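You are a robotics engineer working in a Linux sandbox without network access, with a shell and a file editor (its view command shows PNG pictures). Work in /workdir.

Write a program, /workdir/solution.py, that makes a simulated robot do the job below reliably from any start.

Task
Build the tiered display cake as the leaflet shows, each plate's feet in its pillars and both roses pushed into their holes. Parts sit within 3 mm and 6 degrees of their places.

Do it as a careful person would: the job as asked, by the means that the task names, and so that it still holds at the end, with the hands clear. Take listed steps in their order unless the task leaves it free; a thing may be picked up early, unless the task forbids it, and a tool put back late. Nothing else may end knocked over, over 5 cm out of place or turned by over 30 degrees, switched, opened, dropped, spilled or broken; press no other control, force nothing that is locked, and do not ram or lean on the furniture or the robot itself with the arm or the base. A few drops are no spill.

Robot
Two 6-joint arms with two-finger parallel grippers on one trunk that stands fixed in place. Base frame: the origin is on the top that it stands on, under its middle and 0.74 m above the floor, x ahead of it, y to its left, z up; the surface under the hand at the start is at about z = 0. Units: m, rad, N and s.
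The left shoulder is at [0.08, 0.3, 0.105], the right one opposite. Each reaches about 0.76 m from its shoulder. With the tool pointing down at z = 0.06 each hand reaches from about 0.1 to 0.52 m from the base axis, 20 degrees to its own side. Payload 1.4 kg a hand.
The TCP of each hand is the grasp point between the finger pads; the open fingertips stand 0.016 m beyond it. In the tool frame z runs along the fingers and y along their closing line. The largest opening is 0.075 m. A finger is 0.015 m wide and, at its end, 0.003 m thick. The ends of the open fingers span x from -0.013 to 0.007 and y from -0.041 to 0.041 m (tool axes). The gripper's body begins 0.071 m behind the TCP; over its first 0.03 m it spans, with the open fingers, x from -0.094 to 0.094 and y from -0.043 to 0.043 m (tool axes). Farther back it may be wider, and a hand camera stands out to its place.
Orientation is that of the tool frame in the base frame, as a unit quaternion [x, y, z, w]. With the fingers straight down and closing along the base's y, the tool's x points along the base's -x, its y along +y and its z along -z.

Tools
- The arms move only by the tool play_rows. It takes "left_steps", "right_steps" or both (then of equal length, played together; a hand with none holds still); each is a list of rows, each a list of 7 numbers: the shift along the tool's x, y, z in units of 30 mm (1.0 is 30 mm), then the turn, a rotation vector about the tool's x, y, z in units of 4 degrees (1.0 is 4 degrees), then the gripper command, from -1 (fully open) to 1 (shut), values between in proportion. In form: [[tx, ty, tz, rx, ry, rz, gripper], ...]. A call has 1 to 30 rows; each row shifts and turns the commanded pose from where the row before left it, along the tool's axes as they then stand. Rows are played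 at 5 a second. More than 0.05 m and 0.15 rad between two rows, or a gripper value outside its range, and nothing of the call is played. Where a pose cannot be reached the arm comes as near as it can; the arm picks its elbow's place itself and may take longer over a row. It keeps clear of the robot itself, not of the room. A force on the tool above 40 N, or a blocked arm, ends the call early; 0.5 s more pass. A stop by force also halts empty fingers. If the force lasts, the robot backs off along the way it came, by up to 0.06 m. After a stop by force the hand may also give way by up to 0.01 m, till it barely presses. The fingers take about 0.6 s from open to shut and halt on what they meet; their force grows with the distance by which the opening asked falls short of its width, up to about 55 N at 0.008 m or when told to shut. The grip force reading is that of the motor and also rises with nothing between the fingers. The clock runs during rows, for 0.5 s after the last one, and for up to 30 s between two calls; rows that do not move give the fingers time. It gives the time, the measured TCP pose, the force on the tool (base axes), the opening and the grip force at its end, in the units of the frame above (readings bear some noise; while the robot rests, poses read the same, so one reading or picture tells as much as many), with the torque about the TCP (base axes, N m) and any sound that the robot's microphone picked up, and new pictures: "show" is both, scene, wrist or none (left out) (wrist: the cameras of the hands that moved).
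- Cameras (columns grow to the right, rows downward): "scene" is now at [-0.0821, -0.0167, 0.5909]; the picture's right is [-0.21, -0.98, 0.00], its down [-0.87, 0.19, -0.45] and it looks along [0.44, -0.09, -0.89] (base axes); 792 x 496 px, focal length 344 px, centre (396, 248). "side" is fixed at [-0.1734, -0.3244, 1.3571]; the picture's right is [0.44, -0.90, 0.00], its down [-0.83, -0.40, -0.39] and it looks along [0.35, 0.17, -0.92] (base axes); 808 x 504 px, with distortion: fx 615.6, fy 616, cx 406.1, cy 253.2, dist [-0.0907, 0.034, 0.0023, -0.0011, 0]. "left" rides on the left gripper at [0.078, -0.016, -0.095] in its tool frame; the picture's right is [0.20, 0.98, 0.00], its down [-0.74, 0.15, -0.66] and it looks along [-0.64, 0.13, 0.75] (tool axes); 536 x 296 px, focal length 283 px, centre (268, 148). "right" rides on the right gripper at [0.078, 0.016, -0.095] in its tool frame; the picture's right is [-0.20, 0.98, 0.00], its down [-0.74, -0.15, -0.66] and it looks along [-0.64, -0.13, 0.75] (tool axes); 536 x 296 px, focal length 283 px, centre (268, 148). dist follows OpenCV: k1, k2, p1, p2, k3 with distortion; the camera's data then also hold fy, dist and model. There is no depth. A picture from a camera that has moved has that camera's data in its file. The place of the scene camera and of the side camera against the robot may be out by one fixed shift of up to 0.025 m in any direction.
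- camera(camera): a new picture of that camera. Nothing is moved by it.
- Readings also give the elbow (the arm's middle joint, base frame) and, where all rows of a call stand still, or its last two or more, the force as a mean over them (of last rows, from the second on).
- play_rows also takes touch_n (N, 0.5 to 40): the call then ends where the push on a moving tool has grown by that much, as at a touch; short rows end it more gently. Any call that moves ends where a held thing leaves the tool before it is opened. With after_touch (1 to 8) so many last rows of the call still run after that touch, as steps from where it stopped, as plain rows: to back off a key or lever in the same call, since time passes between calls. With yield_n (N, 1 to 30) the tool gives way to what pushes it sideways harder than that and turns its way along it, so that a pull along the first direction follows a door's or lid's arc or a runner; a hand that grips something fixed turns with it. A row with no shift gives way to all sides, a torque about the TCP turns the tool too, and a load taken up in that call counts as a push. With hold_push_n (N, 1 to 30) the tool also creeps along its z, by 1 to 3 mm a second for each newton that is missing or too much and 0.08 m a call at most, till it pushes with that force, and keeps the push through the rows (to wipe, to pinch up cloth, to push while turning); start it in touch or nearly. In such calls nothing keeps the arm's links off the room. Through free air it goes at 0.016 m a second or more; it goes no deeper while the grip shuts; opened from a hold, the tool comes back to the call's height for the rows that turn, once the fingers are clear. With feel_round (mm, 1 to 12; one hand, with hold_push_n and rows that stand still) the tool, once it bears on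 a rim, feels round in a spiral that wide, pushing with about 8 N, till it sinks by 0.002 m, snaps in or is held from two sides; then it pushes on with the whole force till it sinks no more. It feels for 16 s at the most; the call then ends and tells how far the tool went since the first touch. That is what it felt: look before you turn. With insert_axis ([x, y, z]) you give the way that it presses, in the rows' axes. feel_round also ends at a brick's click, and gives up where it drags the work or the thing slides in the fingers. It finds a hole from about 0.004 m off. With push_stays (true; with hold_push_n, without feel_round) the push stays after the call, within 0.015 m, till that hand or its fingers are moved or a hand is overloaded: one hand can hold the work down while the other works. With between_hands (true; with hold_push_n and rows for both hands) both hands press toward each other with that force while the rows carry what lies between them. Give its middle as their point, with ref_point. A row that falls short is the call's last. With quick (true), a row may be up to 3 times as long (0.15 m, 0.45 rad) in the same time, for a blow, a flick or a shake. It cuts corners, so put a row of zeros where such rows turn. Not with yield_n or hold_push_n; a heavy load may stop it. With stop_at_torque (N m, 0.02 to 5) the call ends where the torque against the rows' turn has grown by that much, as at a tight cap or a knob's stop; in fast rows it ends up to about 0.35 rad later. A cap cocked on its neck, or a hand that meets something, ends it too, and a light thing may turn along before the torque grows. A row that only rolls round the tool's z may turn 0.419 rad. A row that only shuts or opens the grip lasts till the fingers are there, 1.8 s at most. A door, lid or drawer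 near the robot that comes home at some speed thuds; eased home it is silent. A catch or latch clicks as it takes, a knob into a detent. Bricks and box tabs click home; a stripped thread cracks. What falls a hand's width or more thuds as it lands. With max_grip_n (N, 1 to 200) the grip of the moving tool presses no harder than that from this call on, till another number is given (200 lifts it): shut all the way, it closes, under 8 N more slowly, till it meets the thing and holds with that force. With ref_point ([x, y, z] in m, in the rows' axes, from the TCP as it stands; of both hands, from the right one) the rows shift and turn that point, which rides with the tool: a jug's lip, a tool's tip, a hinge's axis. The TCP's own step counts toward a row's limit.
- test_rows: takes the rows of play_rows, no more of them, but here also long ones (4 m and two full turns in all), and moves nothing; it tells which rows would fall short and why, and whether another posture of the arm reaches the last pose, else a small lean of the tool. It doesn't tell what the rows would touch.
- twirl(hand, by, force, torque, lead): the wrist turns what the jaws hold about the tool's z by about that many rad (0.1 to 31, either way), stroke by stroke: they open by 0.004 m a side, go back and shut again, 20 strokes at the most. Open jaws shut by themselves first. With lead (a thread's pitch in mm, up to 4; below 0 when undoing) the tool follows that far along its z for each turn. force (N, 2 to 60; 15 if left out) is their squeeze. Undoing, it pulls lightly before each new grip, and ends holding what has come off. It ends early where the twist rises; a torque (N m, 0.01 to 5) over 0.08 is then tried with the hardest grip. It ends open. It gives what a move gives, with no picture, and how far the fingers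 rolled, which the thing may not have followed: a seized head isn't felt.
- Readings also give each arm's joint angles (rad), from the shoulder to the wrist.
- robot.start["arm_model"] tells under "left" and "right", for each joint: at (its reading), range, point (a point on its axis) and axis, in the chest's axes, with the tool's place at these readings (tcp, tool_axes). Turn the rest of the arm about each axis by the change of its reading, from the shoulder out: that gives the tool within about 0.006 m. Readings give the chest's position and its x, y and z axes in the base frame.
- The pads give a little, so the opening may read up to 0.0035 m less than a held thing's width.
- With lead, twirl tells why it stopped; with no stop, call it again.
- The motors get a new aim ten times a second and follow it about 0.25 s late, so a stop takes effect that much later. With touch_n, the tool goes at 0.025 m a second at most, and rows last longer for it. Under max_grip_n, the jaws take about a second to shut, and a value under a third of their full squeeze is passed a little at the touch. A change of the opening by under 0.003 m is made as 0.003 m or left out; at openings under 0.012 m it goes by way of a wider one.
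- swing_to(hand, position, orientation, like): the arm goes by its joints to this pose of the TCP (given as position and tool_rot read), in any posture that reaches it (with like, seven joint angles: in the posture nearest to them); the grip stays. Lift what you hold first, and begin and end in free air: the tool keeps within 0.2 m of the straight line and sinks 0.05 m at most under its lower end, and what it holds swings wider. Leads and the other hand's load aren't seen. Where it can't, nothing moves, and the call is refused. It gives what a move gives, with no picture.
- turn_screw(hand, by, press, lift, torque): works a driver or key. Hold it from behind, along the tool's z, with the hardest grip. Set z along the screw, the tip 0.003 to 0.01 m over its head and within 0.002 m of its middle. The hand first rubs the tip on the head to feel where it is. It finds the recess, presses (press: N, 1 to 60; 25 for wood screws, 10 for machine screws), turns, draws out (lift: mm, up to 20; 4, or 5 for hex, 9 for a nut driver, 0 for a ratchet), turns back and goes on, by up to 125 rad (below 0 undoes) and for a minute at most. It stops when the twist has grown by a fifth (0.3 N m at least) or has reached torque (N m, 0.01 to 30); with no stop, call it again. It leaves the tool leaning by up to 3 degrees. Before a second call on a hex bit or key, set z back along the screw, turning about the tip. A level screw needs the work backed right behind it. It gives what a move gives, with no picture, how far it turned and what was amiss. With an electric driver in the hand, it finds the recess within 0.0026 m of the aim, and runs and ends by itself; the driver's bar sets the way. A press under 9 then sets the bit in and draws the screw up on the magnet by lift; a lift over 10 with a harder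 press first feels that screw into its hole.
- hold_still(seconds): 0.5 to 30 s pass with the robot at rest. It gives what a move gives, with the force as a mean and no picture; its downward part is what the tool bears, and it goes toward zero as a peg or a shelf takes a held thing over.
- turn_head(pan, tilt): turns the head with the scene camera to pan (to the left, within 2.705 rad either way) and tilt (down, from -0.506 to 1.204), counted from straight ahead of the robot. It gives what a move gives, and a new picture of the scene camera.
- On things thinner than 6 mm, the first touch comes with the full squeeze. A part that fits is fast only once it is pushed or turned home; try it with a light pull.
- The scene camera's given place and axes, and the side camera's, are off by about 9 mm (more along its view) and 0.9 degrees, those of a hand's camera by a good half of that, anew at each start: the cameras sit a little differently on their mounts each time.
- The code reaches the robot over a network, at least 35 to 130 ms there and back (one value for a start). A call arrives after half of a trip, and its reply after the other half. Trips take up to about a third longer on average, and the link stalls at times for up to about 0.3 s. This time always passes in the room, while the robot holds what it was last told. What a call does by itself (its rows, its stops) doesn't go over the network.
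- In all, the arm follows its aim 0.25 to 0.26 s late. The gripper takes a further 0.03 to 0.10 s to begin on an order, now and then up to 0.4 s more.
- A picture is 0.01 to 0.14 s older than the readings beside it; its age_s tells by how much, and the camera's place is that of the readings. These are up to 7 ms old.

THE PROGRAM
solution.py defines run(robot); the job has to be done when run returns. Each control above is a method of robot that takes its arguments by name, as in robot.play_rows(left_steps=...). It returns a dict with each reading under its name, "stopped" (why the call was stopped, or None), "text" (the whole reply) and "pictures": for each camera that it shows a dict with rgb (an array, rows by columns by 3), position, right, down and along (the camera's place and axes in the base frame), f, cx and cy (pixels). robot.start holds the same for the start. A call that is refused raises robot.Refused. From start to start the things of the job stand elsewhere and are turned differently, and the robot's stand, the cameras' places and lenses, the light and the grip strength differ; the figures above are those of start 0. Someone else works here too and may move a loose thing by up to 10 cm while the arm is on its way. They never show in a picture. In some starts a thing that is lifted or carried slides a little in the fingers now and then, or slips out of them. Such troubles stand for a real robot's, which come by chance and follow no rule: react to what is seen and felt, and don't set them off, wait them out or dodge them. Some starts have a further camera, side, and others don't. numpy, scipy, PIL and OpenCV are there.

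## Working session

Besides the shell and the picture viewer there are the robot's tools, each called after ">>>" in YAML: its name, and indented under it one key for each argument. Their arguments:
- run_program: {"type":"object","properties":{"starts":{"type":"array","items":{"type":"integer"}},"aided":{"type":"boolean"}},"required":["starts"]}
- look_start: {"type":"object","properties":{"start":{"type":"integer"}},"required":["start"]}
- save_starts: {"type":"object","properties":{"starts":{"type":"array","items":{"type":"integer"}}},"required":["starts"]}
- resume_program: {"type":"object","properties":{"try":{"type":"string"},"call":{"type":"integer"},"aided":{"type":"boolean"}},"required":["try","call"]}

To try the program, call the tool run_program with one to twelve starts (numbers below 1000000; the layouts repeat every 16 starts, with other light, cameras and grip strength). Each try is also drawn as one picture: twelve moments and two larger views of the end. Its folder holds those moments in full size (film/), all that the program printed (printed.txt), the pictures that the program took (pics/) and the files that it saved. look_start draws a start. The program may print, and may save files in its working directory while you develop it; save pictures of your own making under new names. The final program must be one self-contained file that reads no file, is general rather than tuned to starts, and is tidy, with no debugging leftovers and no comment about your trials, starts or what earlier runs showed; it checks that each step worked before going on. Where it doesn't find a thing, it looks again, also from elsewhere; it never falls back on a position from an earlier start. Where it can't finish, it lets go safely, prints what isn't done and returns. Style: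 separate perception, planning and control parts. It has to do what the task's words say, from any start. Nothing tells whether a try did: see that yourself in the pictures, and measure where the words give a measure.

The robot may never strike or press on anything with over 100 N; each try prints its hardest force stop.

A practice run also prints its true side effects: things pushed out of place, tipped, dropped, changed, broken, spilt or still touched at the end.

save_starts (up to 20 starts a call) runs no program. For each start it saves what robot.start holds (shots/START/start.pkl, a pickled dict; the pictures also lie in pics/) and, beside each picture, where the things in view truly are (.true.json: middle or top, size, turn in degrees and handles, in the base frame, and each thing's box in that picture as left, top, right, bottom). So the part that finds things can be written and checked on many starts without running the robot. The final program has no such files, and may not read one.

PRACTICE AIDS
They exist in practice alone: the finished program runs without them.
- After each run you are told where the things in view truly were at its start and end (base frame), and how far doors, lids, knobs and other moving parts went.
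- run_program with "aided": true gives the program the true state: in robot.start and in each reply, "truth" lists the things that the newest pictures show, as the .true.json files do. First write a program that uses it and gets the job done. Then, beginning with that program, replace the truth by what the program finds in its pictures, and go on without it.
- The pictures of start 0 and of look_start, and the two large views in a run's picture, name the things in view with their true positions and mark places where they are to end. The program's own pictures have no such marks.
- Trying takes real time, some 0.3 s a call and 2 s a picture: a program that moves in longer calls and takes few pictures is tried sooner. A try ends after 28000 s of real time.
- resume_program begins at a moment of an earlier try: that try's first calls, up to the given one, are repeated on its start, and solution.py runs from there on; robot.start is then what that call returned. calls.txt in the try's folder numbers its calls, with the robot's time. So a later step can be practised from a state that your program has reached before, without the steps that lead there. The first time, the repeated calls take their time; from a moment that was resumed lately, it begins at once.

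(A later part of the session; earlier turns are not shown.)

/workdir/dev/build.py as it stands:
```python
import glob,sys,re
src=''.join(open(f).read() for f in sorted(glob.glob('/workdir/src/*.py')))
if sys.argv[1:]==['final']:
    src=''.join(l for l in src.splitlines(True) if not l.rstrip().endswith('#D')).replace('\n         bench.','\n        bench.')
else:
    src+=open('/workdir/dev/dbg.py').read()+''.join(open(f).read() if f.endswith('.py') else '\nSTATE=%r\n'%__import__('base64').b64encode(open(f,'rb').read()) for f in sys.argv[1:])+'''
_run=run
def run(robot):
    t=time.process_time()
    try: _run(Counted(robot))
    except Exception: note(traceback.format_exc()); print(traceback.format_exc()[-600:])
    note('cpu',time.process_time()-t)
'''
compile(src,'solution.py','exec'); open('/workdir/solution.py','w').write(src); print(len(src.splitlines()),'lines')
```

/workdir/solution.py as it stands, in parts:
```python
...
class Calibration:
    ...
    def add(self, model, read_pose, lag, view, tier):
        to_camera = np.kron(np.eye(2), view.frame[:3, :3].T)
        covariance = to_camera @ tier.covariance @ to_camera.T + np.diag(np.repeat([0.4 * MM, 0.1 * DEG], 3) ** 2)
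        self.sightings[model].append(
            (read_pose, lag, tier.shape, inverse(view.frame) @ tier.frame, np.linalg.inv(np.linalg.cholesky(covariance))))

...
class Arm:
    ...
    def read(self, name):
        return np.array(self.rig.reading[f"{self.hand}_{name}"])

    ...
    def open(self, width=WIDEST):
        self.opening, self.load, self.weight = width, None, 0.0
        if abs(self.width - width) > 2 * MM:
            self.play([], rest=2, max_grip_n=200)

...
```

```bash
cd /workdir && cat src/g_plan.py src/h_control.py
```

```text
@dataclass(frozen=True, eq=False)
class Hold:
    """A way to hold a part, at any azimuth round its axis."""
    tool: np.ndarray    # the tool's pose in the part's frame
    back: np.ndarray    # the way by which the open hand leaves, in tool axes
    dislike: float = 0.0
    can_seat: bool = True


def grip_width(shape):
    return 4 * MM if shape in STANDS else 2 * shape.radius


def held_width(load):
    """The opening of the fingers round a load."""
    return load.shape.top - load.shape.bottom if end_to_end(load) else grip_width(load.shape)


def axis_holds(height, pad, leans, dislike=0.0, can_seat=True):
    """Holds across a small part's axis. At lean 0 the fingers point down along it."""
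    return [Hold(pose(turn(1, np.pi - lean * DEG), UP * height) @ shift(-MM * np.array(pad)), -0.035 * UP, dislike, can_seat)
            for lean in leans]


def rim_holds(shape):
    """Holds on a plate's rim, with the fingers as far in as the cake allows."""
    holds = []
    for bearing, flip, pitch in zip(*grid(DEG * np.array([-60, -45, -30, 0, 30, 60, 75, 90]), [1, -1], [0, 3 * DEG])):
        inward = np.array([np.sin(bearing), 0, np.cos(bearing)])
        centres = np.arange(0.03, 0.1, 0.2 * MM)[:, None] * inward
        clear = (distances(centres[:, ::2], ArmModel.FINGER[:, :2]) - ArmModel.FINGER[:, 2]).min(1) > shape.profile[3, 0] + 2 * MM
        plate = pose(turn(0, -flip * pitch)) @ pose(turn(0, -flip * np.pi / 2), centres[clear][0]) @ shift(-2 * MM * UP)
        holds.append(Hold(inverse(plate), -0.028 * inward, 20 * pitch + 1.5 * (-0.6 < bearing < 1.1)))
    return holds


def holds_for(shape):
    if shape in STANDS:
        return rim_holds(shape)
    leans = np.arange(-170, 181, 10)
    if shape is ROSE:
        return axis_holds(12 * MM, (-1, 0, 4), leans) + axis_holds(12 * MM, (0, 0, 9), leans, 0.7)
    depth, across = 17.5 - shape.radius / MM, leans[np.abs(np.sin(leans * DEG)) > 0.7]
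    return (axis_holds(shape.top - 5 * MM, (0, 0, max(7, depth)), leans)
            + axis_holds((shape.top - 4 * MM) / 2, (-2, 0, depth), across, 0.5)
            + axis_holds(2 * MM, (-1, 0, depth), across, 1.5, can_seat=False)
            + [Hold(pose(turn(0, side * np.pi / 2), shape.middle) @ shift(-depth * MM * UP), -0.035 * UP, 2.0, False)
               for side in (1, -1)])


@dataclass
class Move:
    """A planned pose of a hand, reached along a straight line from a posture a little way off."""
    cost: float
    hand: str
    tool: np.ndarray
    away: np.ndarray
    opening: float = WIDEST
    offer: np.ndarray = None    # in a handover, the pose of the hand that gives

    def before(self, share=1.0):
        return shift(share * self.away) @ self.tool


def cheapest(moves):
    return min((move for move in moves if move and move.cost < 1e3), key=lambda move: move.cost, default=None)


def cramp(room):
    """A cost for having only this share of the gap that is wanted."""
    return np.where(room > -0.2, 4 * (1 - np.minimum(room, 1)) ** 2 + 10 * ramp(room, 0.3, -0.2), np.inf)


def stretch(model, q):
    slack = model.slack(q)
    return np.where(slack > 0.04, 2 * ramp(slack, 0.2, 0.04) + 4 * ramp(slack, 0.08, 0.04), np.inf)


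def strain(space, tools, away, shares=(0.0, 0.35, 1.0)):
    """A cost for working at each tool pose and on the line away from it: 0 if roomy, infinite if impossible."""
    q = np.array([space.model.solve(shift(share * away) @ tools) for share in shares])
    cost = stretch(space.model, q).max(0)
    room = np.ones(cost.shape)
    for postures in q:
        hopeful = np.isfinite(cost + cramp(room))
        room[hopeful] = np.minimum(room[hopeful], space.room(postures[hopeful]))
    return cost + cramp(room)


STIFFNESS = np.array([80.0, 80.0, 80.0, 10.0, 10.0, 10.0])


def yielding(model, q, point, force):
    """How far the soft joints give way when the tool exerts a force at a point."""
    return model.torques(q, point, force) / STIFFNESS


def other_hand(hand):
    return HANDS[1 - HANDS.index(hand)]


class Delivery:
    """Works out how a part gets to its seat: which hand takes it how, and whether it changes hands."""

    HANDOVER = 4.0

    def __init__(self, shape, seat, space_for):
        """space_for(hand, width, load, ignored) gives what a hand has to keep clear of."""
        self.shape, self.seat, self.space_for = shape, seat, space_for
        self.is_tier, self.width, self.holds = shape in STANDS, grip_width(shape), holds_for(shape)
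        self.symmetries = pose(turn(2, np.arange(0, 360, 90 if self.is_tier else 10) * DEG))
        azimuths = pose(turn(2, np.arange(0, 360, 2 if self.is_tier else 10) * DEG))
        self.grasps = np.array([azimuths @ hold.tool for hold in self.holds])
        self.backs = np.array([[hold.back] * len(azimuths) for hold in self.holds])
        self.dislikes = np.array([[hold.dislike] for hold in self.holds])
        self.direct = {}
        for hand in HANDS:
            cost = self.seating_costs(hand, seat @ self.grasps)
            cost[[not hold.can_seat for hold in self.holds]] = np.inf
            self.direct[hand] = np.tile(cost.reshape(len(cost), len(self.symmetries), -1).min(1), len(self.symmetries))

    def seating_costs(self, hand, tools):
        space = self.space_for(hand, self.width + 8 * MM)
        across = ramp(space.model.side * tools[..., 1, 2], 0, 0.6) * (not self.is_tier)
        cost = strain(space, tools, 0.035 * UP) + across
        if self.shape is ROSE:
            q = np.nan_to_num(space.model.solve(tools))
            pushing = yielding(space.model, q, self.seat[:3, 3], -20 * UP)
            cost += 10 * norm(pushing) + 3 * ramp(space.model.slack(q + pushing), 0.05, -0.05)
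        return cost

    def prospects(self, hand, surcharge=0.0):
        """For each grasp by a hand, what the rest of the way to the seat would cost."""
        passed_on = min(self.direct[other_hand(hand)].min(), self.HANDOVER + self.direct[hand].min())
        return self.dislikes + np.minimum(self.direct[hand], passed_on + self.HANDOVER + surcharge)

    def seating(self, hand, load):
        """The best way round to bring the part, held as it is, down into its seat."""
        tools = self.seat @ self.symmetries @ inverse(load.frame)
        cost = self.seating_costs(hand, tools)
        return cheapest([Move(cost.min(), hand, tools[cost.argmin()], 0.035 * UP, self.width + 8 * MM)])

    def onward(self, hand, load):
        """The next move for a part in a hand: into the seat, or over to the other hand."""
        direct = self.seating(hand, load)
        if direct and direct.cost < self.HANDOVER + 2 + self.direct[other_hand(hand)].min():
            return direct
        return cheapest([direct, self.handover(hand, load)])

    def picking(self, part):
        """The best grasp on the part where it lies, with the rest of its way in mind."""
        frame = part.frame if self.is_tier else axis_frame(part.axis, part.frame[:3, 3])
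        tools, options = frame @ self.grasps, []
        if self.is_tier:
            away, slant = (tools[..., :3, :3] @ self.backs[..., None])[..., 0], np.zeros(tools.shape[:2])
        else:
            away, down, askew = 0.04 * unit(UP - tools[..., :3, 2]), -tools[..., 2, 2], np.abs(tools[..., 2, 1])
            slant = np.where((down > 0.2) & (askew < 0.36), 5 * askew + 1 - down, np.inf)
        widths = np.array([held_width(Thing(self.shape, inverse(hold.tool))) for hold in self.holds])
        for hand in HANDS:
            for spare, penalty in ((16 * MM, 0.0), (7 * MM, 1.5)):
                cost, openings = slant + penalty, np.minimum(widths + spare, WIDEST)
                for opening in set(openings):
                    sound = np.isfinite(slant) & (openings == opening)[:, None]
                    cost[sound] += strain(self.space_for(hand, opening, ignored=[part]), tools[sound], away[sound])
                total = cost + self.prospects(hand)
                options += [(total[h, a], cost[h, a], hand, h, a, openings[h]) for h, a in enumerate(total.argmin(1))]
        chosen = None
        for hoped, cost, hand, h, a, opening in sorted(options)[:12]:
            if hoped > (chosen.cost - 1 if chosen else 1e3):
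                break
            onward = self.onward(hand, Thing(self.shape, inverse(self.grasps[h, a])))
            if onward:
                cost += onward.cost + self.holds[h].dislike
                chosen = cheapest([chosen, Move(cost, hand, tools[h, a], away[h, a], opening)])
        return chosen

    def second_grasps(self, giver, taker, load, opening, count=40):
        """The grasps that best leave room for the hand that already holds the part, and their costs."""
        hand_parts = giver.group > 3
        radii, wanted = giver.radii[hand_parts], np.where(giver.group[hand_parts] == 5, 2.5 * MM, 10 * MM)

        def spheres(model, width):
            return np.concatenate([model.links[-1][:, :3], model.finger_centres(width)])

        tools = (load.frame @ self.grasps).reshape(-1, 4, 4)
        cost = self.prospects(HANDS[taker.side < 0], 3.0).ravel() + 3 * ramp(tools[:, 2, 2], -0.3, 0.5)
        hopeful = np.argsort(cost + np.random.default_rng(0).random(len(cost)))[:2500]
        tools, backs, room = tools[hopeful], self.backs.reshape(-1, 3)[hopeful], np.ones(len(hopeful))
        for given, taken, share in ((held_width(load), opening, 0), (released_width(load), self.width, 0), (held_width(load), opening, 0.4)):
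            apart = distances(apply(tools @ shift(share * backs), spheres(taker, taken)), spheres(giver, given))
            room = np.minimum(room, ((apart - radii - radii[:, None]) / (wanted + wanted[:, None])).min((1, 2)))
        cost = self.HANDOVER + cost[hopeful] + cramp(2 * room - 1)
        best_ones = np.argsort(cost + np.random.default_rng(1).random(len(cost)))[:count]
        return tools[best_ones], backs[best_ones], cost[best_ones]

    def handover(self, hand, load):
        """Where a hand best offers the part, and how the other hand takes it there."""
        opening = self.width + 14 * MM
        giving, taking = self.space_for(hand, held_width(load), load), self.space_for(other_hand(hand), opening)
        grasps, backs, grasp_costs = self.second_grasps(giving.model, taking.model, load, opening)
        random, count = np.random.default_rng(0), 12000
        places = random.uniform([0.17, -0.3, 0.1], [0.45, 0.2, 0.33], (count, 3))
        turns = turn(2, random.uniform(-np.pi, np.pi, count)) if self.is_tier else Rotation.random(count, random).as_matrix()
        offers = pose(turns, places) @ inverse(load.frame)
        over_cake = ramp(norm((places - self.seat[:3, 3])[:, :2]), 0.17 + self.shape.radius, 0.1)
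        cost = stretch(giving.model, giving.model.solve(offers)) + 5 * (places[:, 2] - 0.1) + 1.5 * over_cake
        offers, cost = offers[np.isfinite(cost)], cost[np.isfinite(cost)]
        cost = cost[:, None] + grasp_costs + stretch(taking.model, taking.model.solve(offers[:, None] @ grasps))
        o, g = np.unravel_index(np.argsort(cost, axis=None)[:min(600, np.isfinite(cost).sum())], cost.shape)
        offers, tools, cost = offers[o], offers[o] @ grasps[g], cost[o, g]
        away = (tools[:, :3, :3] @ backs[g, :, None])[..., 0]
        cost += strain(taking, tools, away, (0, 1.3)) + strain(giving, offers, offers[:, :3, :3] @ leaving(load), (0, 1.3))
        moves = []
        for n in np.argsort(cost)[:min(30, np.isfinite(cost).sum())]:
            a, b = (space.model.spheres(space.model.solve(tool[n]), opening) for space, tool in ((giving, offers), (taking, tools)))
            radii, arm_parts = giving.model.radii, giving.model.group < 4
            apart = (distances(a, b) - radii - radii[:, None])[arm_parts | arm_parts[:, None]].min()
            moves.append(Move(cost[n] + cramp(apart / 0.02 - 0.7), other_hand(hand), tools[n], away[n], opening, offers[n]))
        return cheapest(moves)


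def setting_down(space, hand):
    """The best way to lay the small part that a hand holds on a free piece of the table."""
    spots = area_spots(0.06)
    room = np.min([thing.shape.distance(thing.local(spots + 0.01 * UP)) for thing in space.things], 0)
    remote = 5 * norm(spots - [0.25, 0, 0]) + 10 * ramp(room, 0.075, 0.04)
    spots = spots[np.argsort(remote)[:8]]
    lying = np.array([frame for frame in resting_poses(space.load.shape, np.zeros(3)) if abs(frame[2, 2]) < 0.7])
    spun = lying[:, None] @ pose(turn(2, np.arange(0, 360, 15) * DEG)) @ inverse(space.load.frame)
    tools = (shift(spots)[:, None] @ spun[spun[..., 2, 2] < 0.1]).reshape(-1, 4, 4)
    cost = strain(Space(space.model, space.things, None, space.width + 10 * MM), tools, 0.04 * UP) + tools[:, 2, 2]
    return cheapest([Move(cost.min(), hand, tools[cost.argmin()], 0.04 * UP)])


def seated_pose(part, seat):
    """The pose in the seat that takes the least turning of the part."""
    if part.shape in STANDS:
        return nearest_turn(seat, part.frame)
    tilt = np.arccos(np.clip(part.axis @ seat[:3, 2], -1, 1))
    return pose(rot(tilt * unit(np.cross(part.axis, seat[:3, 2]))) @ part.frame[:3, :3], seat[:3, 3])


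def as_planned(planned, part):
    change = gap(planned.frame, part.frame)
    return norm(change[:3]) < 6 * MM and norm(change[3:]) < 7 * DEG


def inspections(part):
    """The pictures that tell a part's pose: target, ranges, elevations, points to see, and the worth of a low camera."""
    shape = part.shape
    if shape in STANDS:
        return [(part.at(-0.01 * UP), (0.2, 0.24, 0.28), (25, 35, 45), part.at(ring(shape.radius, 0, np.arange(6))), 0),
                (part.at(-0.02 * UP), (0.15, 0.18, 0.22, 0.26), (-5, 0, 5, 10, 17, 25), part.at(shape.feet - 7 * MM * UP), 6)]
    if shape is ROSE:
        sights = part.at(np.r_[[shape.bottom * UP] * 3, ring(11 * MM, 0, np.arange(6))])
        return [(part.at(-6 * MM * UP), (0.15, 0.18, 0.22, 0.27), (0, 6, 12, 22, 35), sights, 6 * part.axis[2])] * 2
    sights = part.at(ring(shape.radius, np.linspace(shape.bottom - 0.01, shape.top, 12), 2.4 * np.arange(12)))
    return [(part.at(-6 * MM * UP), (0.15, 0.18, 0.22, 0.27), (12, 22, 35), sights, 0)]


def released_width(load):
    return min(held_width(load) + (14 if load.shape in STANDS else 8) * MM, WIDEST)


def leaving(load):
    """The way, in tool axes, by which an opened hand gets clear of what it held."""
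    return -0.028 * unit(load.frame[:3, 3] * [1, 0, 1]) if load.shape in STANDS else -0.035 * UP


# ======================================================================================
# Control
# ======================================================================================

class Setback(Exception):
    """A step did not go as planned; the job looks again and tries anew."""


class Blocked(Setback):
    """An arm could not get to where it was sent, but touched nothing."""


class Arm:
    """Moves one arm through rows, and corrects the lag of its soft joints by the readings."""

    FRICTION = DEG * np.array([0.2, 0.45, 0.35, 0.4, 0.5, 0.4])
    USUAL_LEAD = DEG * np.array([0, -0.3, -0.4, -0.3, 0, 0])
    WAIST_PLAY = np.array([0.002, 0, 0, 0, 0, 0])

    def __init__(self, rig, hand):
        self.rig, self.hand, self.model = rig, hand, ArmModel(hand)
        self.first_picture = rig.robot.start["pictures"][hand]
        self.model.mount = inverse(self.read_pose) @ picture_frame(self.first_picture)
        self.command = self.last_pose = self.read_pose
        self.heading, self.lag, self.lead = np.zeros((3, 6))
        self.opening = self.width
        self.load, self.weight, self.way_out = None, 0.0, None

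    def read(self, name):
        return np.array(self.rig.reading[f"{self.hand}_{name}"])

    @property
    def read_pose(self):
        return pose(Rotation.from_quat(self.read("tool_rot")).as_matrix(), self.read("position"))

    def follow(self):
        """Takes in a new reading. No weight loads the waist, so it trails its motor by the gears' play."""
        before, now = self.model.motors(np.array([self.last_pose, self.read_pose]))
        self.lag, self.last_pose = np.clip(self.lag + before - now, -self.WAIST_PLAY, self.WAIST_PLAY), self.read_pose

    @property
    def q(self):
        return self.model.true_joints(self.model.motors(self.read_pose) + self.lag)

    @property
    def aim(self):
        return self.model.motors(self.command) + self.model.offsets

    @property
    def tool(self):
        return self.model.tool(self.q)

    @property
    def width(self):
        return float(self.read("width"))

    @property
    def held(self):
        return self.load.moved(self.tool)

    @property
    def holds(self):
        return bool(self.load) and self.width > (1.5 if self.load.shape in STANDS else 4) * MM

    def anchor(self):
        """Makes the robot's commanded pose and this arm's idea of it one and the same."""
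        self.weight *= self.holds
        self.command = self.model.as_read(self.aim_for(self.q))
        with suppress(self.rig.robot.Refused):
            self.rig.take(self.rig.robot.swing_to(
                hand=self.hand, position=self.command[:3, 3].tolist(), like=self.read("joint angles").tolist(),
                orientation=Rotation.from_matrix(self.command[:3, :3]).as_quat().tolist()))

    def play(self, corners, pace=0.01, rest=0, **options):
        """Goes through the joint corners at up to pace metres a row, and then rests for some rows."""
        aims = [self.aim]
        for corner in corners:
            steps = gap(*(self.model.tool(np.linspace(aims[-1], corner, 21))[part] for part in (np.s_[:-1], np.s_[1:])))
            length = 20 * max(norm(steps[:, :3]).max(), norm(steps[:, 3:]).max() / 4)
            change = corner - aims[-1]
            self.heading = np.where(np.abs(change) > 1e-4, np.sign(change), self.heading)
            aims += list(np.linspace(aims[-1], corner, 2 + int(length / pace))[1:])
        aims += [aims[-1]] * rest
        tools = self.model.as_read(np.array(aims))
        steps = gap(np.eye(4), inverse(tools[:-1]) @ tools[1:]) / np.repeat([0.03, 4 * DEG], 3)
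        rows = np.c_[steps, np.full(len(steps), np.clip(1 - 2 * self.opening / WIDEST, -1, 1))].round(9)
        for first in range(0, len(rows), 30):
            self.rig.take(self.rig.robot.play_rows(**{f"{self.hand}_steps": rows[first:first + 30].tolist()}, **options))
            stopped = self.rig.reading["stopped"]
            if stopped or "out of reach" in self.rig.reading["text"]:
                self.anchor()
                raise (Setback if stopped else Blocked)(f"the {self.hand} arm's move ended early: {stopped or 'out of reach'}")
        self.command = tools[-1]

    def aim_for(self, q, force=0.0):
        """The command that holds the arm in a posture while its load bears down on something with a force."""
        if not self.load:
            return q + self.lead
        point = apply(self.model.tool(q), self.load.centre[None])[..., 0, :]
        return q + self.lead + yielding(self.model, q, point, (self.weight - force) * UP)

    def learn_lead(self):
        """Notes how far the command is ahead of the arm, which must be at rest in free air."""
        self.lead = np.clip(self.lead + self.aim - self.aim_for(self.q), -5 * self.FRICTION, 5 * self.FRICTION)

    def travel(self, space, goal, pace=0.03):
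        corners = space.route(self.q, goal) or space.route(self.q, goal, margin=0.008)
        if not corners:
            raise Blocked(f"the {self.hand} arm has no clear way")
        eased, self.lead, self.way_out = [], self.USUAL_LEAD, None
        for start, end in zip([self.q] + corners, corners):
            share = min(0.2, 0.03 / max(np.abs(end - start).max(), 1e-6))
            eased += [start + k * (end - start) for k in (share, 0.5, 1 - 2 * share, 1 - 0.5 * share, 1)]
        self.play(self.aim_for(np.array(eased)), pace, rest=1)
        self.learn_lead()

    def glide(self, goal, pace=0.008):
        """Moves the tool along a straight line. Friction changes sides in the joints that turn back."""
        start = self.tool
        way = gap(start, goal)
        count = 1 + int(max(norm(way[:3]), norm(way[3:]) / 4) / pace)
        q = self.model.solve(np.array([nudge(start, way * n / count) for n in range(1, count + 1)]))
        if not (self.model.slack(q) > -0.02).all():
            self.model.shunned.append(self.q)
            raise Blocked(f"a straight move of the {self.hand} arm leaves its reach")
        turning_back = np.clip((self.q - q) * self.heading, 0, self.FRICTION)
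        self.play(self.aim_for(q) - self.heading * turning_back, 1.5 * pace, rest=1)

    def settle(self, goal, tolerance=0.5 * MM, point=np.zeros(3)):
        """Corrects the command until the tool, and above all a point on it, rests at the goal."""
        q = self.model.solve(goal)
        for gain in (1.0, 0.9, 0.7, 0.6, 0.5, 0.5):
            miss = gap(self.tool @ shift(point), goal @ shift(point))
            settled = max(norm(miss[:3] / tolerance), norm(miss[3:] / tolerance) / 20) < 1
            if settled or norm(miss[:3]) > 0.025 or not np.isfinite(q).all():
                break
            change = np.where(np.abs(q - self.q) > 0.03 * DEG, q - self.q, 0)
            self.play([self.aim + gain * (change - self.heading * self.FRICTION * (change * self.heading < 0))], rest=1)
        self.learn_lead()

    def reach(self, goal, pace=0.008, **settling):
        self.glide(goal, pace)
        self.settle(goal, **settling)

    def withdraw(self):
        """Goes back along the straight line by which the hand went in among things."""
        if self.way_out is not None:
            self.glide(self.way_out, 0.006)
        self.way_out = None

    def press(self, goal, force):
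        """Pushes the load straight down with a force, on the upright line through the goal."""
        q = self.model.solve(shift(UP * (self.tool[2, 3] - goal[2, 3] - 1 * MM)) @ goal)
        self.play([self.aim_for(q if np.isfinite(q).all() else self.q, force)], rest=2)

    def bear(self, weight):
        """Takes the load's weight over, or hands it back, without moving."""
        self.weight = weight
        self.play([self.aim_for(self.q)], rest=1)

    def open(self, width=WIDEST):
        self.opening, self.load, self.weight = width, None, 0.0
        if abs(self.width - width) > 2 * MM:
            self.play([], rest=2, max_grip_n=200)

    def grip(self, force):
        self.opening = 0.0
        self.play([], rest=4, max_grip_n=force)


def picture_frame(picture):
    axes = np.c_[picture["right"], picture["down"], picture["along"]]
    return pose(Rotation.from_matrix(axes).as_matrix(), picture["position"])


class Rig:
    """The robot: its two arms and its cameras."""

    def __init__(self, robot):
        self.robot, self.reading = robot, robot.start
        self.left, self.right = self.arms = [Arm(self, hand) for hand in HANDS]
        self.balances = {name: View(robot.start["pictures"][name], None, None).table_balance()
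                         for name in HANDS + ("scene",)}

    def take(self, reading):
        self.reading = reading
        for arm in self.arms:
            arm.follow()

    def arm(self, hand):
        return self.arms[HANDS.index(hand)]

    def other(self, arm):
        return self.right if arm is self.left else self.left

    def turn_head(self, aside):
        pan, tilt = self.robot.start["head pan, tilt"]
        self.robot.turn_head(pan=pan + aside, tilt=tilt)

    def look(self, arm=None):
        """A new view from an arm's camera, or from the head's."""
        name = arm.hand if arm else "scene"
        picture = self.robot.camera(camera=name)["pictures"][name]
        frame = arm.tool @ arm.model.mount if arm else picture_frame(picture)
        return View(picture, frame, Bulk([(a.model, a.q, a.width) for a in self.arms]), self.balances[name])
```

```bash
cd /workdir && cat src/i_scene.py
```

```text
# ======================================================================================
# The job
# ======================================================================================

class Bench:
    """Keeps track of what is where, by taking the cameras to where they see it."""

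    SCAN = np.c_[tuple(grid([0.42, 0.17], [0.42, 0.2, -0.02, -0.24, -0.46], [0.0]))]

    def __init__(self, rig):
        self.rig = rig
        self.calibration = Calibration([arm.model for arm in rig.arms], [arm.read_pose for arm in rig.arms])
        self.tiers, self.furniture = {}, {}
        self.loose, self.seated = [], []
        self.floor, self.head = 0.135, None
        self.unrest, self.random = 0, np.random.default_rng(0)

    @property
    def fixtures(self):
        return list(self.tiers.values()) + list(self.furniture.values()) + self.seated

    @property
    def things(self):
        return self.fixtures + self.loose

    def besides(self, *ignored):
        return [thing for thing in self.things if thing not in ignored]

    def forget(self, part):
        self.loose = [other for other in self.loose if other is not part]
        self.tiers.pop(part.shape, None)

    def remember(self, part, instead_of=None):
        self.forget(instead_of or part)
        if part.shape in TIER_NAMES:
            self.tiers[part.shape] = part
        else:
            self.loose.append(part)
        return part

    # ---- Getting about ----

    @staticmethod
    def bulk_of(arm, drops=(0.0,)):
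        space = Space(arm.model, [], None, arm.width, arm.load)
        radii = space.radii + 12 * MM * (space.group < 5)
        return np.concatenate([space.spheres(arm.q) - drop * UP for drop in drops]), np.tile(radii, len(drops))

    def space(self, arm):
        return Space(arm.model, self.things, self.bulk_of(self.rig.other(arm)), arm.width, arm.load, self.floor)

    def go(self, arm, q):
        """Takes an arm to a posture. The other arm makes way if it has to and can."""
        other, pace = self.rig.other(arm), 0.012 if arm.weight else 0.03
        if other.load or not self.space(arm).crowded(q):
            with suppress(Blocked):
                return arm.travel(self.space(arm), q, pace)
        try:
            self.park(arm if other.load else other)
            return arm.travel(self.space(arm), q, pace)
        except Blocked:
            arm.model.shunned.append(q)
            raise

    def park(self, arm):
        side = arm.model.side
        q = arm.model.solve(pose(turn(2, 0.3 * side) @ turn(1, 135 * DEG), [0.28, 0.39 * side, 0.27]))
        if effort(arm.q, q) > 0.05:
            arm.travel(self.space(arm), q)

    def look(self, arm=None):
        return self.rig.look(arm) if arm else self.rig.look().placed(self.head)

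    def lookouts(self, arm, target, ranges, elevations, sights, dislike, others):
        """Postures from which an arm's camera sees a target, each with its cost and the share of sights hidden."""
        other = self.rig.other(arm)
        space = Space(arm.model, self.things, other.load and self.bulk_of(other, (0, 0.035)), floor=self.floor)
        postures, cameras = viewpoints(space, target, ranges, elevations)
        outward = cameras[:, :3, 3] - target
        cost = (0.3 * effort(postures, arm.q) + 4 * norm(outward) + dislike(unit(outward)) + 0.3 * stretch(arm.model, postures)
                + self.unrest * unit(outward) @ unit(self.random.normal(size=3)))
        for n in np.argsort(cost)[:150]:
            bodies = [(arm.model, postures[n], WIDEST)] + [(other.model, other.q, other.width)] * bool(other.load)
            hidden = 1 - View(arm.first_picture, cameras[n], Bulk(bodies)).shows(sights, others).mean()
            if hidden < 0.7:
                yield cost[n] + 4 * hidden, arm, postures[n]
            if not hidden:
                break

    def watch(self, arms, target, ranges, elevations, sights=None, dislike=lambda outward: 0, ignored=()):
        """Takes a picture of a target with one of the arms, from the handiest place that has a clear sight of it."""
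        sights = target[None] if sights is None else sights
        for places in ((ranges, elevations), ((0.2, 0.26, 0.33, 0.4), (8, 20, 35, 50, 65))):
            choices = [choice for arm in arms for choice in self.lookouts(arm, target, *places, sights, dislike, self.besides(*ignored))]
            if choices:
                _, arm, q = min(choices, key=lambda choice: choice[0])
                self.go(arm, q)
                arm.open()
                return self.look(arm)
        raise Blocked("no camera can get a sight of the place")

    def look_down(self, spot, ranges, ignored=None):
        return self.watch(self.rig.arms, spot, ranges, (45, 58, 70), dislike=lambda outward: -4 * outward[:, 2],
                          ignored=ignored or self.things)

    # ---- Getting to know the place ----

    def explore(self):
        """Finds the large things and calibrates both arms by them; begins anew if that goes wrong."""
        for arm in self.rig.arms:
            arm.anchor()
        for self.unrest, pan in enumerate((0.0, 0.0, 0.5, -0.5)):
            self.calibration.reset()
            try:
                if self.unrest:
                    for arm in self.rig.arms:
                        self.park(arm)
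                    self.rig.turn_head(pan)
                self.overview()
                self.calibration.mark(self.tiers[BOTTOM])
                self.park(self.rig.left)
                for arm in self.rig.arms:
                    self.park(self.rig.other(arm))
                    self.survey(arm, BOTTOM, 10, (0.2, 0.26, 0.32))
                self.find_tiers()
                note("calibrated", list(self.tiers.values()))  #D
                for arm in self.rig.arms:
                    self.park(arm)
                self.overview(self.tiers[BOTTOM])
                self.floor = 0.075
                return
            except Setback as setback:
                print(f"looking round: {setback}")
                note("SETBACK", setback)  #D
        raise Setback("the tiers could not be found")

    def overview(self, cake=None):
        """Finds the bottom tier, the leaflet and the rack from the head, and the head's true pose by that tier."""
        view = self.rig.look()
        seen = find_fixture(BOTTOM, view, QUARTER, unsure=0.012)
        if not seen or seen.score < 0.5:
            raise Setback("the bottom tier is not in sight")
        cake = cake or self.remember(replace(seen, frame=levelled(seen.frame, 0.0)))
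        view.frame = self.head = cake.frame @ inverse(nearest_turn(seen.frame, cake.frame)) @ view.frame
        for shape, yaws, lean in ((LEAFLET, range(-30, 31, 6), LEAFLET_LEAN), (RACK, range(-90, 90, 10), 0)):
            found = find_fixture(shape, view, np.array(yaws) * DEG, lean=lean, others=[cake])
            if found and found.score > 0.4:
                self.furniture[shape] = found
        if RACK in self.furniture:
            self.furniture[BRACKETS[RACK]] = Thing(BRACKETS[RACK], self.furniture[RACK].frame)
        note("overview", seen, [t for t in self.furniture.values() if t.score])  #D

    def survey(self, arm, shape, count, ranges):
        """Calibrates an arm by pictures of a tier from many sides."""
        calibration, views, misfits = self.calibration, [], []
        postures, _ = viewpoints(self.space(arm), self.tiers[shape].at(UP * shape.top), ranges, (25, 40, 55, 70, 85), 0.04)
        for q in varied(postures[arm.model.slack(postures) > 0.15], count, arm.q):
            with suppress(Blocked):
                self.go(arm, q)
            views.append(self.look(arm))
            others = self.besides(self.tiers[shape])
            guess = slide(self.tiers[shape], views[-1], 0.06 if len(calibration.sightings[arm.model]) < 3 else 0.02, others)
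            seen = fit(guess, views[-1:], near(guess.frame, 0.02, 0.06), others, (12, 8, 5, 3, 2))
            if seen.score > 0.55:
                calibration.add(arm.model, arm.read_pose, arm.lag, views[-1], seen)
                tips = find_fingertips(views, arm.model, arm.width) if len(views) > 4 else None
                if tips is not None:
                    calibration.tips[arm.model] = views[-1], arm.width, tips
                misfits.append(calibration.solve())
                self.tiers.update(calibration.marks)
            note("cal", arm.hand, guess.score, seen.score, misfits[-1:], view=views[-1], things=[seen])  #D
        if len(misfits) < count // 2 or misfits[-1] > 2.5:
            raise Setback(f"the {arm.hand} camera's pictures of the {TIER_NAMES[shape]} do not agree")

    def find_tiers(self):
        """Looks for the two tiers on their stands: beside the bottom tier first, then all over the table."""
        self.tiers = {BOTTOM: self.tiers[BOTTOM]}
        self.furniture = {shape: thing for shape, thing in self.furniture.items() if shape in (RACK, LEAFLET)}
        for spot in [self.tiers[BOTTOM].centre + [0.06, -0.25, 0.03], *self.SCAN[::-1]]:
            missing = [shape for shape in STANDS if shape not in self.tiers]
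            view = missing and self.look_down(spot, (0.3, 0.34))
            for shape in missing:
                tier = find_fixture(shape, view, QUARTER if shape is MIDDLE else [0.0], STAND_HEIGHT, others=self.fixtures)
                note("tier", tier, view=view, things=[tier])  #D
                if tier and tier.score > 0.5:
                    self.calibration.mark(self.remember(replace(tier, frame=levelled(tier.frame, STAND_HEIGHT))))
        if len(self.tiers) < 3:
            raise Setback("a tier is not in sight")
        for shape in STANDS:
            self.survey(self.rig.arms[int(self.tiers[shape].centre[1] < 0)], shape, 3, (0.19, 0.24))
        for shape in STANDS:
            self.furniture[STANDS[shape]] = Thing(STANDS[shape], self.tiers[shape].frame)
            self.furniture[BRACKETS[shape]] = Thing(BRACKETS[shape], shift(self.tiers[shape].centre * [1, 1, 0]))

    # ---- Finding parts ----

    def take_stock(self, view, farthest, clues=CLUES):
        """Replaces what is known of the loose parts by what a view shows of them."""
        found = find_parts(view, self.fixtures, farthest, clues)
        note("stock", found, view=view, things=found, others=self.fixtures)  #D

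        def outdated(part):
            in_sight = Outline(part, view, self.fixtures).share > 0.9 and norm(part.centre - view.eye) < farthest - 0.05
            return in_sight and (BAND_CLUE in clues or not self.on_a_tier(part)) or any(
                norm(part.centre - new.centre) < 0.02 and (new.shape is ROSE) == (part.shape is ROSE) for new in found)
        self.loose = [part for part in self.loose if not outdated(part)] + found
        return found

    def on_a_tier(self, part):
        return any(norm(tier.local(part.centre)[:2]) < tier.shape.radius + 0.01 for tier in self.tiers.values())

    def search(self, names):
        """Looks over the table and the tiers, with the head and then with the hands, until these parts are known."""
        def all_known():
            return not Counter(names) - Counter(part.name for part in self.loose)

        for arm in self.rig.arms:
            self.park(arm)
        self.take_stock(self.look(), 1.0)
        places = [(tier.at(UP * tier.shape.top), (0.22, 0.26), CLUES + [BAND_CLUE]) for tier in self.tiers.values() if self.seated]
        for spot, ranges, clues in [(spot, (0.3, 0.34, 0.4), CLUES) for spot in self.SCAN] + places:
            if all_known():
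                break
            with suppress(Blocked):
                self.take_stock(self.look_down(spot, ranges), 0.5, clues)

    def locate(self, name, passed_over=0):
        """A loose part of this name, freshly seen from above and from the side, and those views."""
        def room_round(part):
            return self.on_a_tier(part) + min(other.shape.distance(other.local(part.centre)) for other in self.besides(part))

        known = sorted((part for part in self.loose if part.name == name), key=room_round, reverse=True)
        if not known:
            raise Setback("it is nowhere in sight")
        rough = known[passed_over % len(known)]
        above = self.look_down(rough.centre, (0.21, 0.25, 0.3), self.loose)
        self.forget(rough)
        found = self.take_stock(above, norm(above.eye - rough.centre) + 0.13, CLUES + [BAND_CLUE] * self.on_a_tier(rough))
        part = min((part for part in found if part.name == name), key=lambda part: norm(part.centre - rough.centre), default=None)
        if not part:
            raise Setback("it is not where it was")
        aside = self.watch(self.rig.arms, part.centre, (0.16, 0.2, 0.25), (30, 42, 55), part.at(part.shape.spheres[0]),
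                           lambda outward: 3 * outward @ unit(above.eye - part.centre), [part])
        views, pixel = [above.doubted(), aside.doubted()], above.project(part.centre)
        seen = best([explain_patch(views, pixel, [part.shape], self.besides(part), levels_under(above, pixel, self.fixtures)),
                     fit(part, views, resting_belief(part), self.besides(part))])
        note("located", part, seen, true_near(seen.centre), view=views, things=[seen], others=self.besides(part))  #D
        if seen.score < 0.35:
            self.forget(part)
            raise Setback("two pictures of it do not agree")
        return self.remember(replace(seen, name=name), part), views

    def locate_tier(self, rough):
        """A tier that is not yet built in, freshly seen, and the view of it."""
        view, others = self.look_down(rough.centre, (0.22, 0.26, 0.3)), self.besides(self.tiers.get(rough.shape))
        guess = slide(rough, view, 0.02, others)
        seen = fit(guess, [view], near(guess.frame, [0.01, 0.01, 0.3 * MM], [0.002, 0.002, 0.1]), others, (10, 6, 4, 2.5, 2))
        if seen.score < 0.5:
            found = [find_fixture(rough.shape, view, QUARTER, height, others=others, unsure=0.03) for height in np.arange(0.007, 0.22, 0.035)]
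            seen = best([seen] + [tier for tier in found if tier])
        note("tier located", seen, true_near(seen.centre), view=view, things=[seen], others=others)  #D
        if seen.score < 0.5:
            raise Setback("it is not where it was")
        self.remember(seen)
        self.take_stock(view, 0.4)
        return seen, [view]

    def follow_cake(self):
        """Looks whether the bottom tier was moved, and if so moves all that is built on it along."""
        cake, seen = self.tiers[BOTTOM], find_fixture(BOTTOM, self.look(), QUARTER)
        note("follow", seen)  #D
        if seen and seen.score > 0.5 and norm(seen.centre - cake.centre) > 4 * MM:
            motion = nearest_turn(levelled(seen.frame, 0.0), cake.frame) @ inverse(cake.frame)
            for thing in [thing for thing in self.things if norm(cake.local(thing.centre)[:2]) < 0.09]:
                thing.frame = motion @ thing.frame

    def anchored(self, view, tier):
        """The view with its camera's pose corrected by what it shows of a tier that is in place, or None."""
        others = self.besides(tier) + [arm.held for arm in self.rig.arms if arm.load]
        seen = fit(tier, [view], near(tier.frame, 1.5 * MM, 0.4 * DEG), others)
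        note("anchor", seen.score, gap(tier.frame, seen.frame) * ([1e3] * 3 + [57.3] * 3))  #D
        return view.placed(tier.frame @ inverse(seen.frame) @ view.frame, 0.3 * MM) if seen.score > 0.4 else None
```

```bash
cd /workdir && python3 dev/build.py && cat dev/ed.py dev/show.py && cat > dev/names.py <<'E'
import symtable,builtins,sys
src=open('/workdir/solution.py').read()
top=symtable.symtable(src,'s','exec')
g={s.get_name() for s in top.get_symbols() if s.is_assigned() or s.is_imported() or s.is_namespace()}
used=set()
def walk(t):
    for s in t.get_symbols():
        if s.is_referenced() and s.is_global():
            used.add(s.get_name())
            if s.get_name() not in g and not hasattr(builtins,s.get_name()): print('undefined',t.get_name(),s.get_name())
        if t.get_type()=='function' and s.is_local() and not s.is_referenced() and s.get_name()!='_' and not any(s.get_name() in [x.get_name() for x in c.get_symbols()] for c in t.get_children()): print('unused local',t.get_name(),s.get_name())
    for c in t.get_children(): walk(c)
walk(top); print('unused globals',g-used)
import re
for m in set(re.findall(r'    def (\w+)',src))|set(re.findall(r'self\.(\w+)',src)):
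    if len(re.findall(r'\b'+m+r'\b',src))<2: print('unused member',m)
E
python3 dev/names.py
```

```text
2218 lines
def sub(p,*pairs):
    p='/workdir/'+p; s=open(p).read()
    for a,b in pairs:
        assert s.count(a)==1,(p,a,s.count(a)); s=s.replace(a,b)
    open(p,'w').write(s)
def span(p,a,b,new):
    p='/workdir/'+p; s=open(p).read(); i=s.index(a); j=s.index(b,i+1) if b else len(s); open(p,'w').write(s[:i]+new+s[j:])
exec(open('/workdir/dev/lib.py').read())
a=[x for x in sys.argv[2:] if '=' not in x]; o=dict(x.split('=') for x in sys.argv[2:] if '=' in x)
R=records(sys.argv[1]); ims=[]
for n in a:
    for k in ([int(n)] if n.isdigit() else [k for k in R if R[k]['tag']==n]):
        x=R[k]; im=draw(recview(x),[] if 'raw' in o else unpack(x['things']),int(o.get('s',2)),unpack(x['others']),'mask' in o,int(o.get('crop',0))); cv2.putText(im,f"{k} {x['tag']} {x['cam']}",(3,14),0,.5,(255,255,0)); ims.append(im)
mont(ims,int(o.get('cols',2)),scale=float(o.get('z',1)))
unused local __init__ lens_y
unused local torques point
unused local torques force
unused local genexpr .0
unused local fingertips self
unused local fingertips width
unused local finger_centres width
unused local finger_centres x
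unused local finger_centres z
unused local finger_centres radius
unused local hand_solids half
unused local genexpr .0
unused local lines eye
unused local genexpr .0
unused local genexpr .0
unused local genexpr .0
unused local find_fixture yaws
unused local genexpr .0
unused local genexpr .0
unused local genexpr .0
unused local genexpr .0
unused local genexpr .0
unused local genexpr .0
unused local genexpr .0
unused local resemblance thing
unused local resemblance others
unused local genexpr .0
unused local genexpr .0
unused local axis_holds height
unused local axis_holds pad
unused local axis_holds dislike
unused local axis_holds can_seat
unused local genexpr .0
unused local strain tools
unused local strain away
unused local __init__ azimuths
unused local genexpr .0
unused local genexpr .0
unused local besides ignored
unused local lambda outward
unused local watch dislike
unused local watch ignored
unused local watch places
unused local take_stock outdated
unused local genexpr .0
unused local genexpr .0
unused local genexpr .0
unused local genexpr .0
unused local genexpr .0
unused local genexpr .0
unused local genexpr .0
unused local genexpr .0
unused local genexpr .0
unused local genexpr .0
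unused local genexpr .0
unused local genexpr .0
unused local genexpr .0
unused local genexpr .0
unused local genexpr .0
unused local genexpr .0
unused local genexpr .0
unused local persistent_load s
unused local restore more
undefined restore STATE
unused globals {'TRUTH', 'os', 'field'}
unused member __getattr__
unused member persistent_id
unused member persistent_load
```

>>> run_program:
  starts: [1,3,5,7]
  aided: true

```text
start 1: the program ran to its end; ended at 1911 s after 854 calls; force stops 0; side effects: none; picture: runs/024_start1/film.png
truly, at the start (base frame, m): middle cake tier middle [0.29, -0.4, 0.063], turned -90.0 degrees; top cake tier middle [0.455, -0.405, 0.06], turned -90.0 degrees; tall pillar middle [0.156, -0.013, 0.032], turned -5.0 degrees; short pillar middle [0.309, 0.344, 0.009], turned 115.0 degrees; tall pillar middle [0.095, 0.071, 0.032], turned -99.0 degrees; short pillar middle [0.424, 0.037, 0.009], turned -128.0 degrees; tall pillar middle [0.198, 0.373, 0.032], turned -22.0 degrees; short pillar middle [0.489, -0.197, 0.009], turned -112.0 degrees; tall pillar middle [0.311, -0.006, 0.032], turned -81.0 degrees; short pillar middle [0.426, 0.209, 0.009], turned -115.0 degrees; pink sugar rose middle [0.175, 0.071, 0.019], turned -126.0 degrees; red sugar rose middle [0.427, 0.104, 0.019], turned -140.0 degrees; bottom cake tier middle [0.31, -0.15, 0.032], turned -90.0 degrees; leaflet middle [0.607, 0.116, 0.133], turned -89.0 degrees
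truly, at the end (base frame, m): middle cake tier middle [0.311, -0.15, 0.135], turned -90.0 degrees; top cake tier middle [0.313, -0.15, 0.22], turned -90.0 degrees; tall pillar middle [0.274, -0.187, 0.083], turned -3.0 degrees; short pillar middle [0.29, -0.172, 0.176], turned -19.0 degrees; tall pillar middle [0.347, -0.113, 0.083], turned -99.0 degrees; short pillar middle [0.334, -0.128, 0.176], turned -7.0 degrees; tall pillar middle [0.347, -0.187, 0.083], turned -110.0 degrees; short pillar middle [0.334, -0.172, 0.176], turned 113.0 degrees; tall pillar middle [0.274, -0.113, 0.083], turned 178.0 degrees; short pillar middle [0.29, -0.128, 0.176], turned -52.0 degrees; pink sugar rose middle [0.31, -0.15, 0.07], turned -105.0 degrees; red sugar rose middle [0.313, -0.15, 0.25], turned -139.0 degrees; bottom cake tier middle [0.31, -0.15, 0.032], turned -90.0 degrees
pink rose: two pictures of it do not agree
middle tier: the left arm has no clear way
middle tier: a straight move of the left arm leaves its reach
short pillar: the left arm's move ended early: stopped in row 6 (left hand): the held thing left the tool; the commanded pose is now the measured one
short pillar: the left arm's move ended early: stopped in row 8 (left hand): the held thing left the tool; the commanded pose is now the measured one
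short pillar: the middle tier is not seen where it was
short pillar: there is no way to its seat
short pillar: it does not go into its seat
red rose: it is not where it was

start 3: the program ran to its end; ended at 1643 s after 785 calls; force stops 0; side effects: none; picture: runs/024_start3/film.png
truly, at the start (base frame, m): middle cake tier middle [0.29, -0.45, 0.063], turned -90.0 degrees; top cake tier middle [0.455, -0.455, 0.06], turned -90.0 degrees; tall pillar middle [0.125, -0.009, 0.032], turned -15.0 degrees; short pillar middle [0.358, 0.223, 0.009], turned -100.0 degrees; tall pillar middle [0.15, 0.091, 0.032], turned -163.0 degrees; short pillar middle [0.431, 0.229, 0.009], turned 91.0 degrees; tall pillar middle [0.237, 0.028, 0.032], turned 28.0 degrees; short pillar middle [0.395, 0.09, 0.009], turned 31.0 degrees; tall pillar middle [0.423, 0.16, 0.032], turned -102.0 degrees; short pillar middle [0.499, -0.285, 0.009], turned 81.0 degrees; pink sugar rose middle [0.435, 0.098, 0.019], turned -135.0 degrees; red sugar rose middle [0.201, 0.152, 0.019], turned 151.0 degrees; bottom cake tier middle [0.31, -0.2, 0.032], turned -90.0 degrees; leaflet middle [0.592, 0.063, 0.133], turned -86.0 degrees
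truly, at the end (base frame, m): middle cake tier middle [0.31, -0.199, 0.135], turned -1.0 degrees; top cake tier middle [0.31, -0.2, 0.22], turned -90.0 degrees; tall pillar middle [0.347, -0.237, 0.083], turned -85.0 degrees; short pillar middle [0.288, -0.221, 0.176], turned 14.0 degrees; tall pillar middle [0.347, -0.164, 0.083], turned 108.0 degrees; short pillar middle [0.289, -0.177, 0.176], turned 42.0 degrees; tall pillar middle [0.273, -0.163, 0.083], turned 29.0 degrees; short pillar middle [0.332, -0.222, 0.176], turned 118.0 degrees; tall pillar middle [0.273, -0.237, 0.083], turned -63.0 degrees; short pillar middle [0.333, -0.177, 0.176], turned 177.0 degrees; pink sugar rose middle [0.31, -0.2, 0.07], turned -35.0 degrees; red sugar rose middle [0.309, -0.2, 0.25], turned 0.0 degrees; bottom cake tier middle [0.31, -0.2, 0.032], turned -90.0 degrees
top tier: the middle tier is not seen where it was

start 5: the program ran to its end; ended at 2166 s after 1017 calls; force stops 0; side effects: none; picture: runs/024_start5/film.png
truly, at the start (base frame, m): middle cake tier middle [0.29, -0.5, 0.063], turned -90.0 degrees; top cake tier middle [0.455, -0.505, 0.06], turned -90.0 degrees; tall pillar middle [0.197, 0.114, 0.032], turned -85.0 degrees; short pillar middle [0.139, -0.032, 0.009], turned -143.0 degrees; tall pillar middle [0.127, 0.128, 0.032], turned -76.0 degrees; short pillar middle [0.422, -0.072, 0.009], turned 96.0 degrees; tall pillar middle [0.194, -0.085, 0.032], turned 91.0 degrees; short pillar middle [0.413, 0.014, 0.009], turned -5.0 degrees; tall pillar middle [0.451, 0.115, 0.032], turned 84.0 degrees; short pillar middle [0.244, -0.021, 0.009], turned 9.0 degrees; pink sugar rose middle [0.203, 0.239, 0.019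], turned -154.0 degrees; red sugar rose middle [0.472, -0.411, 0.019], turned 115.0 degrees; bottom cake tier middle [0.31, -0.25, 0.032], turned -90.0 degrees; leaflet middle [0.589, 0.042, 0.133], turned -92.0 degrees
truly, at the end (base frame, m): middle cake tier middle [0.31, -0.251, 0.135], turned 1.0 degrees; top cake tier middle [0.311, -0.25, 0.22], turned -89.0 degrees; tall pillar middle [0.346, -0.213, 0.083], turned -11.0 degrees; short pillar middle [0.332, -0.228, 0.176], turned 72.0 degrees; tall pillar middle [0.347, -0.287, 0.083], turned -152.0 degrees; short pillar middle [0.288, -0.229, 0.176], turned -161.0 degrees; tall pillar middle [0.273, -0.287, 0.083], turned 58.0 degrees; short pillar middle [0.332, -0.272, 0.176], turned -16.0 degrees; tall pillar middle [0.273, -0.214, 0.083], turned -26.0 degrees; short pillar middle [0.288, -0.273, 0.176], turned -10.0 degrees; pink sugar rose middle [0.31, -0.25, 0.07], turned -63.0 degrees; red sugar rose middle [0.31, -0.25, 0.25], turned 67.0 degrees; bottom cake tier middle [0.31, -0.25, 0.032], turned -90.0 degrees
pink rose: it is no longer where it was
pink rose: it is no longer where it was
middle tier: it does not sit in its place
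short pillar: it does not sit in its place
short pillar: the pictures do not show how it lies in the hand
short pillar: the pictures do not show how it lies in the hand
short pillar: the pictures do not show how it lies in the hand
short pillar: the pictures do not show how it lies in the hand
short pillar: the pictures do not show how it lies in the hand
short pillar: the pictures do not show how it lies in the hand
short pillar: no hand can take it where it lies
top tier: the middle tier is not seen where it was

start 7: the program ran to its end; ended at 2308 s after 731 calls; force stops 0; side effects: none; picture: runs/024_start7/film.png
truly, at the start (base frame, m): middle cake tier middle [0.29, -0.3, 0.063], turned -90.0 degrees; top cake tier middle [0.455, -0.305, 0.06], turned -90.0 degrees; tall pillar middle [0.421, 0.132, 0.032], turned 97.0 degrees; short pillar middle [0.201, 0.188, 0.009], turned 178.0 degrees; tall pillar middle [0.156, 0.184, 0.032], turned -37.0 degrees; short pillar middle [0.148, 0.28, 0.009], turned -130.0 degrees; tall pillar middle [0.421, 0.295, 0.011], turned -104.0 degrees; short pillar middle [0.438, 0.342, 0.009], turned 163.0 degrees; tall pillar middle [0.425, 0.201, 0.032], turned 160.0 degrees; short pillar middle [0.168, 0.109, 0.009], turned -86.0 degrees; pink sugar rose middle [0.249, 0.461, 0.019], turned -154.0 degrees; red sugar rose middle [0.406, 0.269, 0.013], turned -156.0 degrees; leaflet middle [0.59, 0.172, 0.133], turned -84.0 degrees; bottom cake tier middle [0.31, -0.05, 0.032], turned -90.0 degrees
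truly, at the end (base frame, m): middle cake tier middle [0.29, -0.3, 0.063], turned -90.0 degrees; top cake tier middle [0.455, -0.305, 0.06], turned -90.0 degrees; tall pillar middle [0.347, -0.087, 0.083], turned 97.0 degrees; short pillar middle [0.201, 0.188, 0.009], turned 178.0 degrees; tall pillar middle [0.274, -0.087, 0.083], turned -37.0 degrees; short pillar middle [0.148, 0.28, 0.009], turned -130.0 degrees; tall pillar middle [0.287, -0.032, 0.075], turned -69.0 degrees; short pillar middle [0.438, 0.342, 0.009], turned 163.0 degrees; tall pillar middle [0.347, -0.014, 0.083], turned 33.0 degrees; short pillar middle [0.168, 0.109, 0.009], turned -86.0 degrees; pink sugar rose middle [0.31, -0.05, 0.07], turned -59.0 degrees; red sugar rose middle [0.406, 0.269, 0.013], turned -156.0 degrees; bottom cake tier middle [0.31, -0.05, 0.032], turned -90.0 degrees; leaflet middle [0.59, 0.172, 0.133], turned -84.0 degrees
pink rose: it is no longer where it was
tall pillar: it does not sit in its place
tall pillar: it is nowhere in sight
tall pillar: it is nowhere in sight
tall pillar: it is nowhere in sight
tall pillar: it is not where it was
tall pillar: it is nowhere in sight
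tall pillar: it is nowhere in sight
tall pillar: it is nowhere in sight
tall pillar: it is nowhere in sight
tall pillar: it is nowhere in sight
tall pillar: it is nowhere in sight
tall pillar: it is nowhere in sight
Giving up: the tall pillar could not be put in place. Not in place: tall pillar, middle tier, short pillar, short pillar, short pillar, short pillar, top tier, red rose.
```

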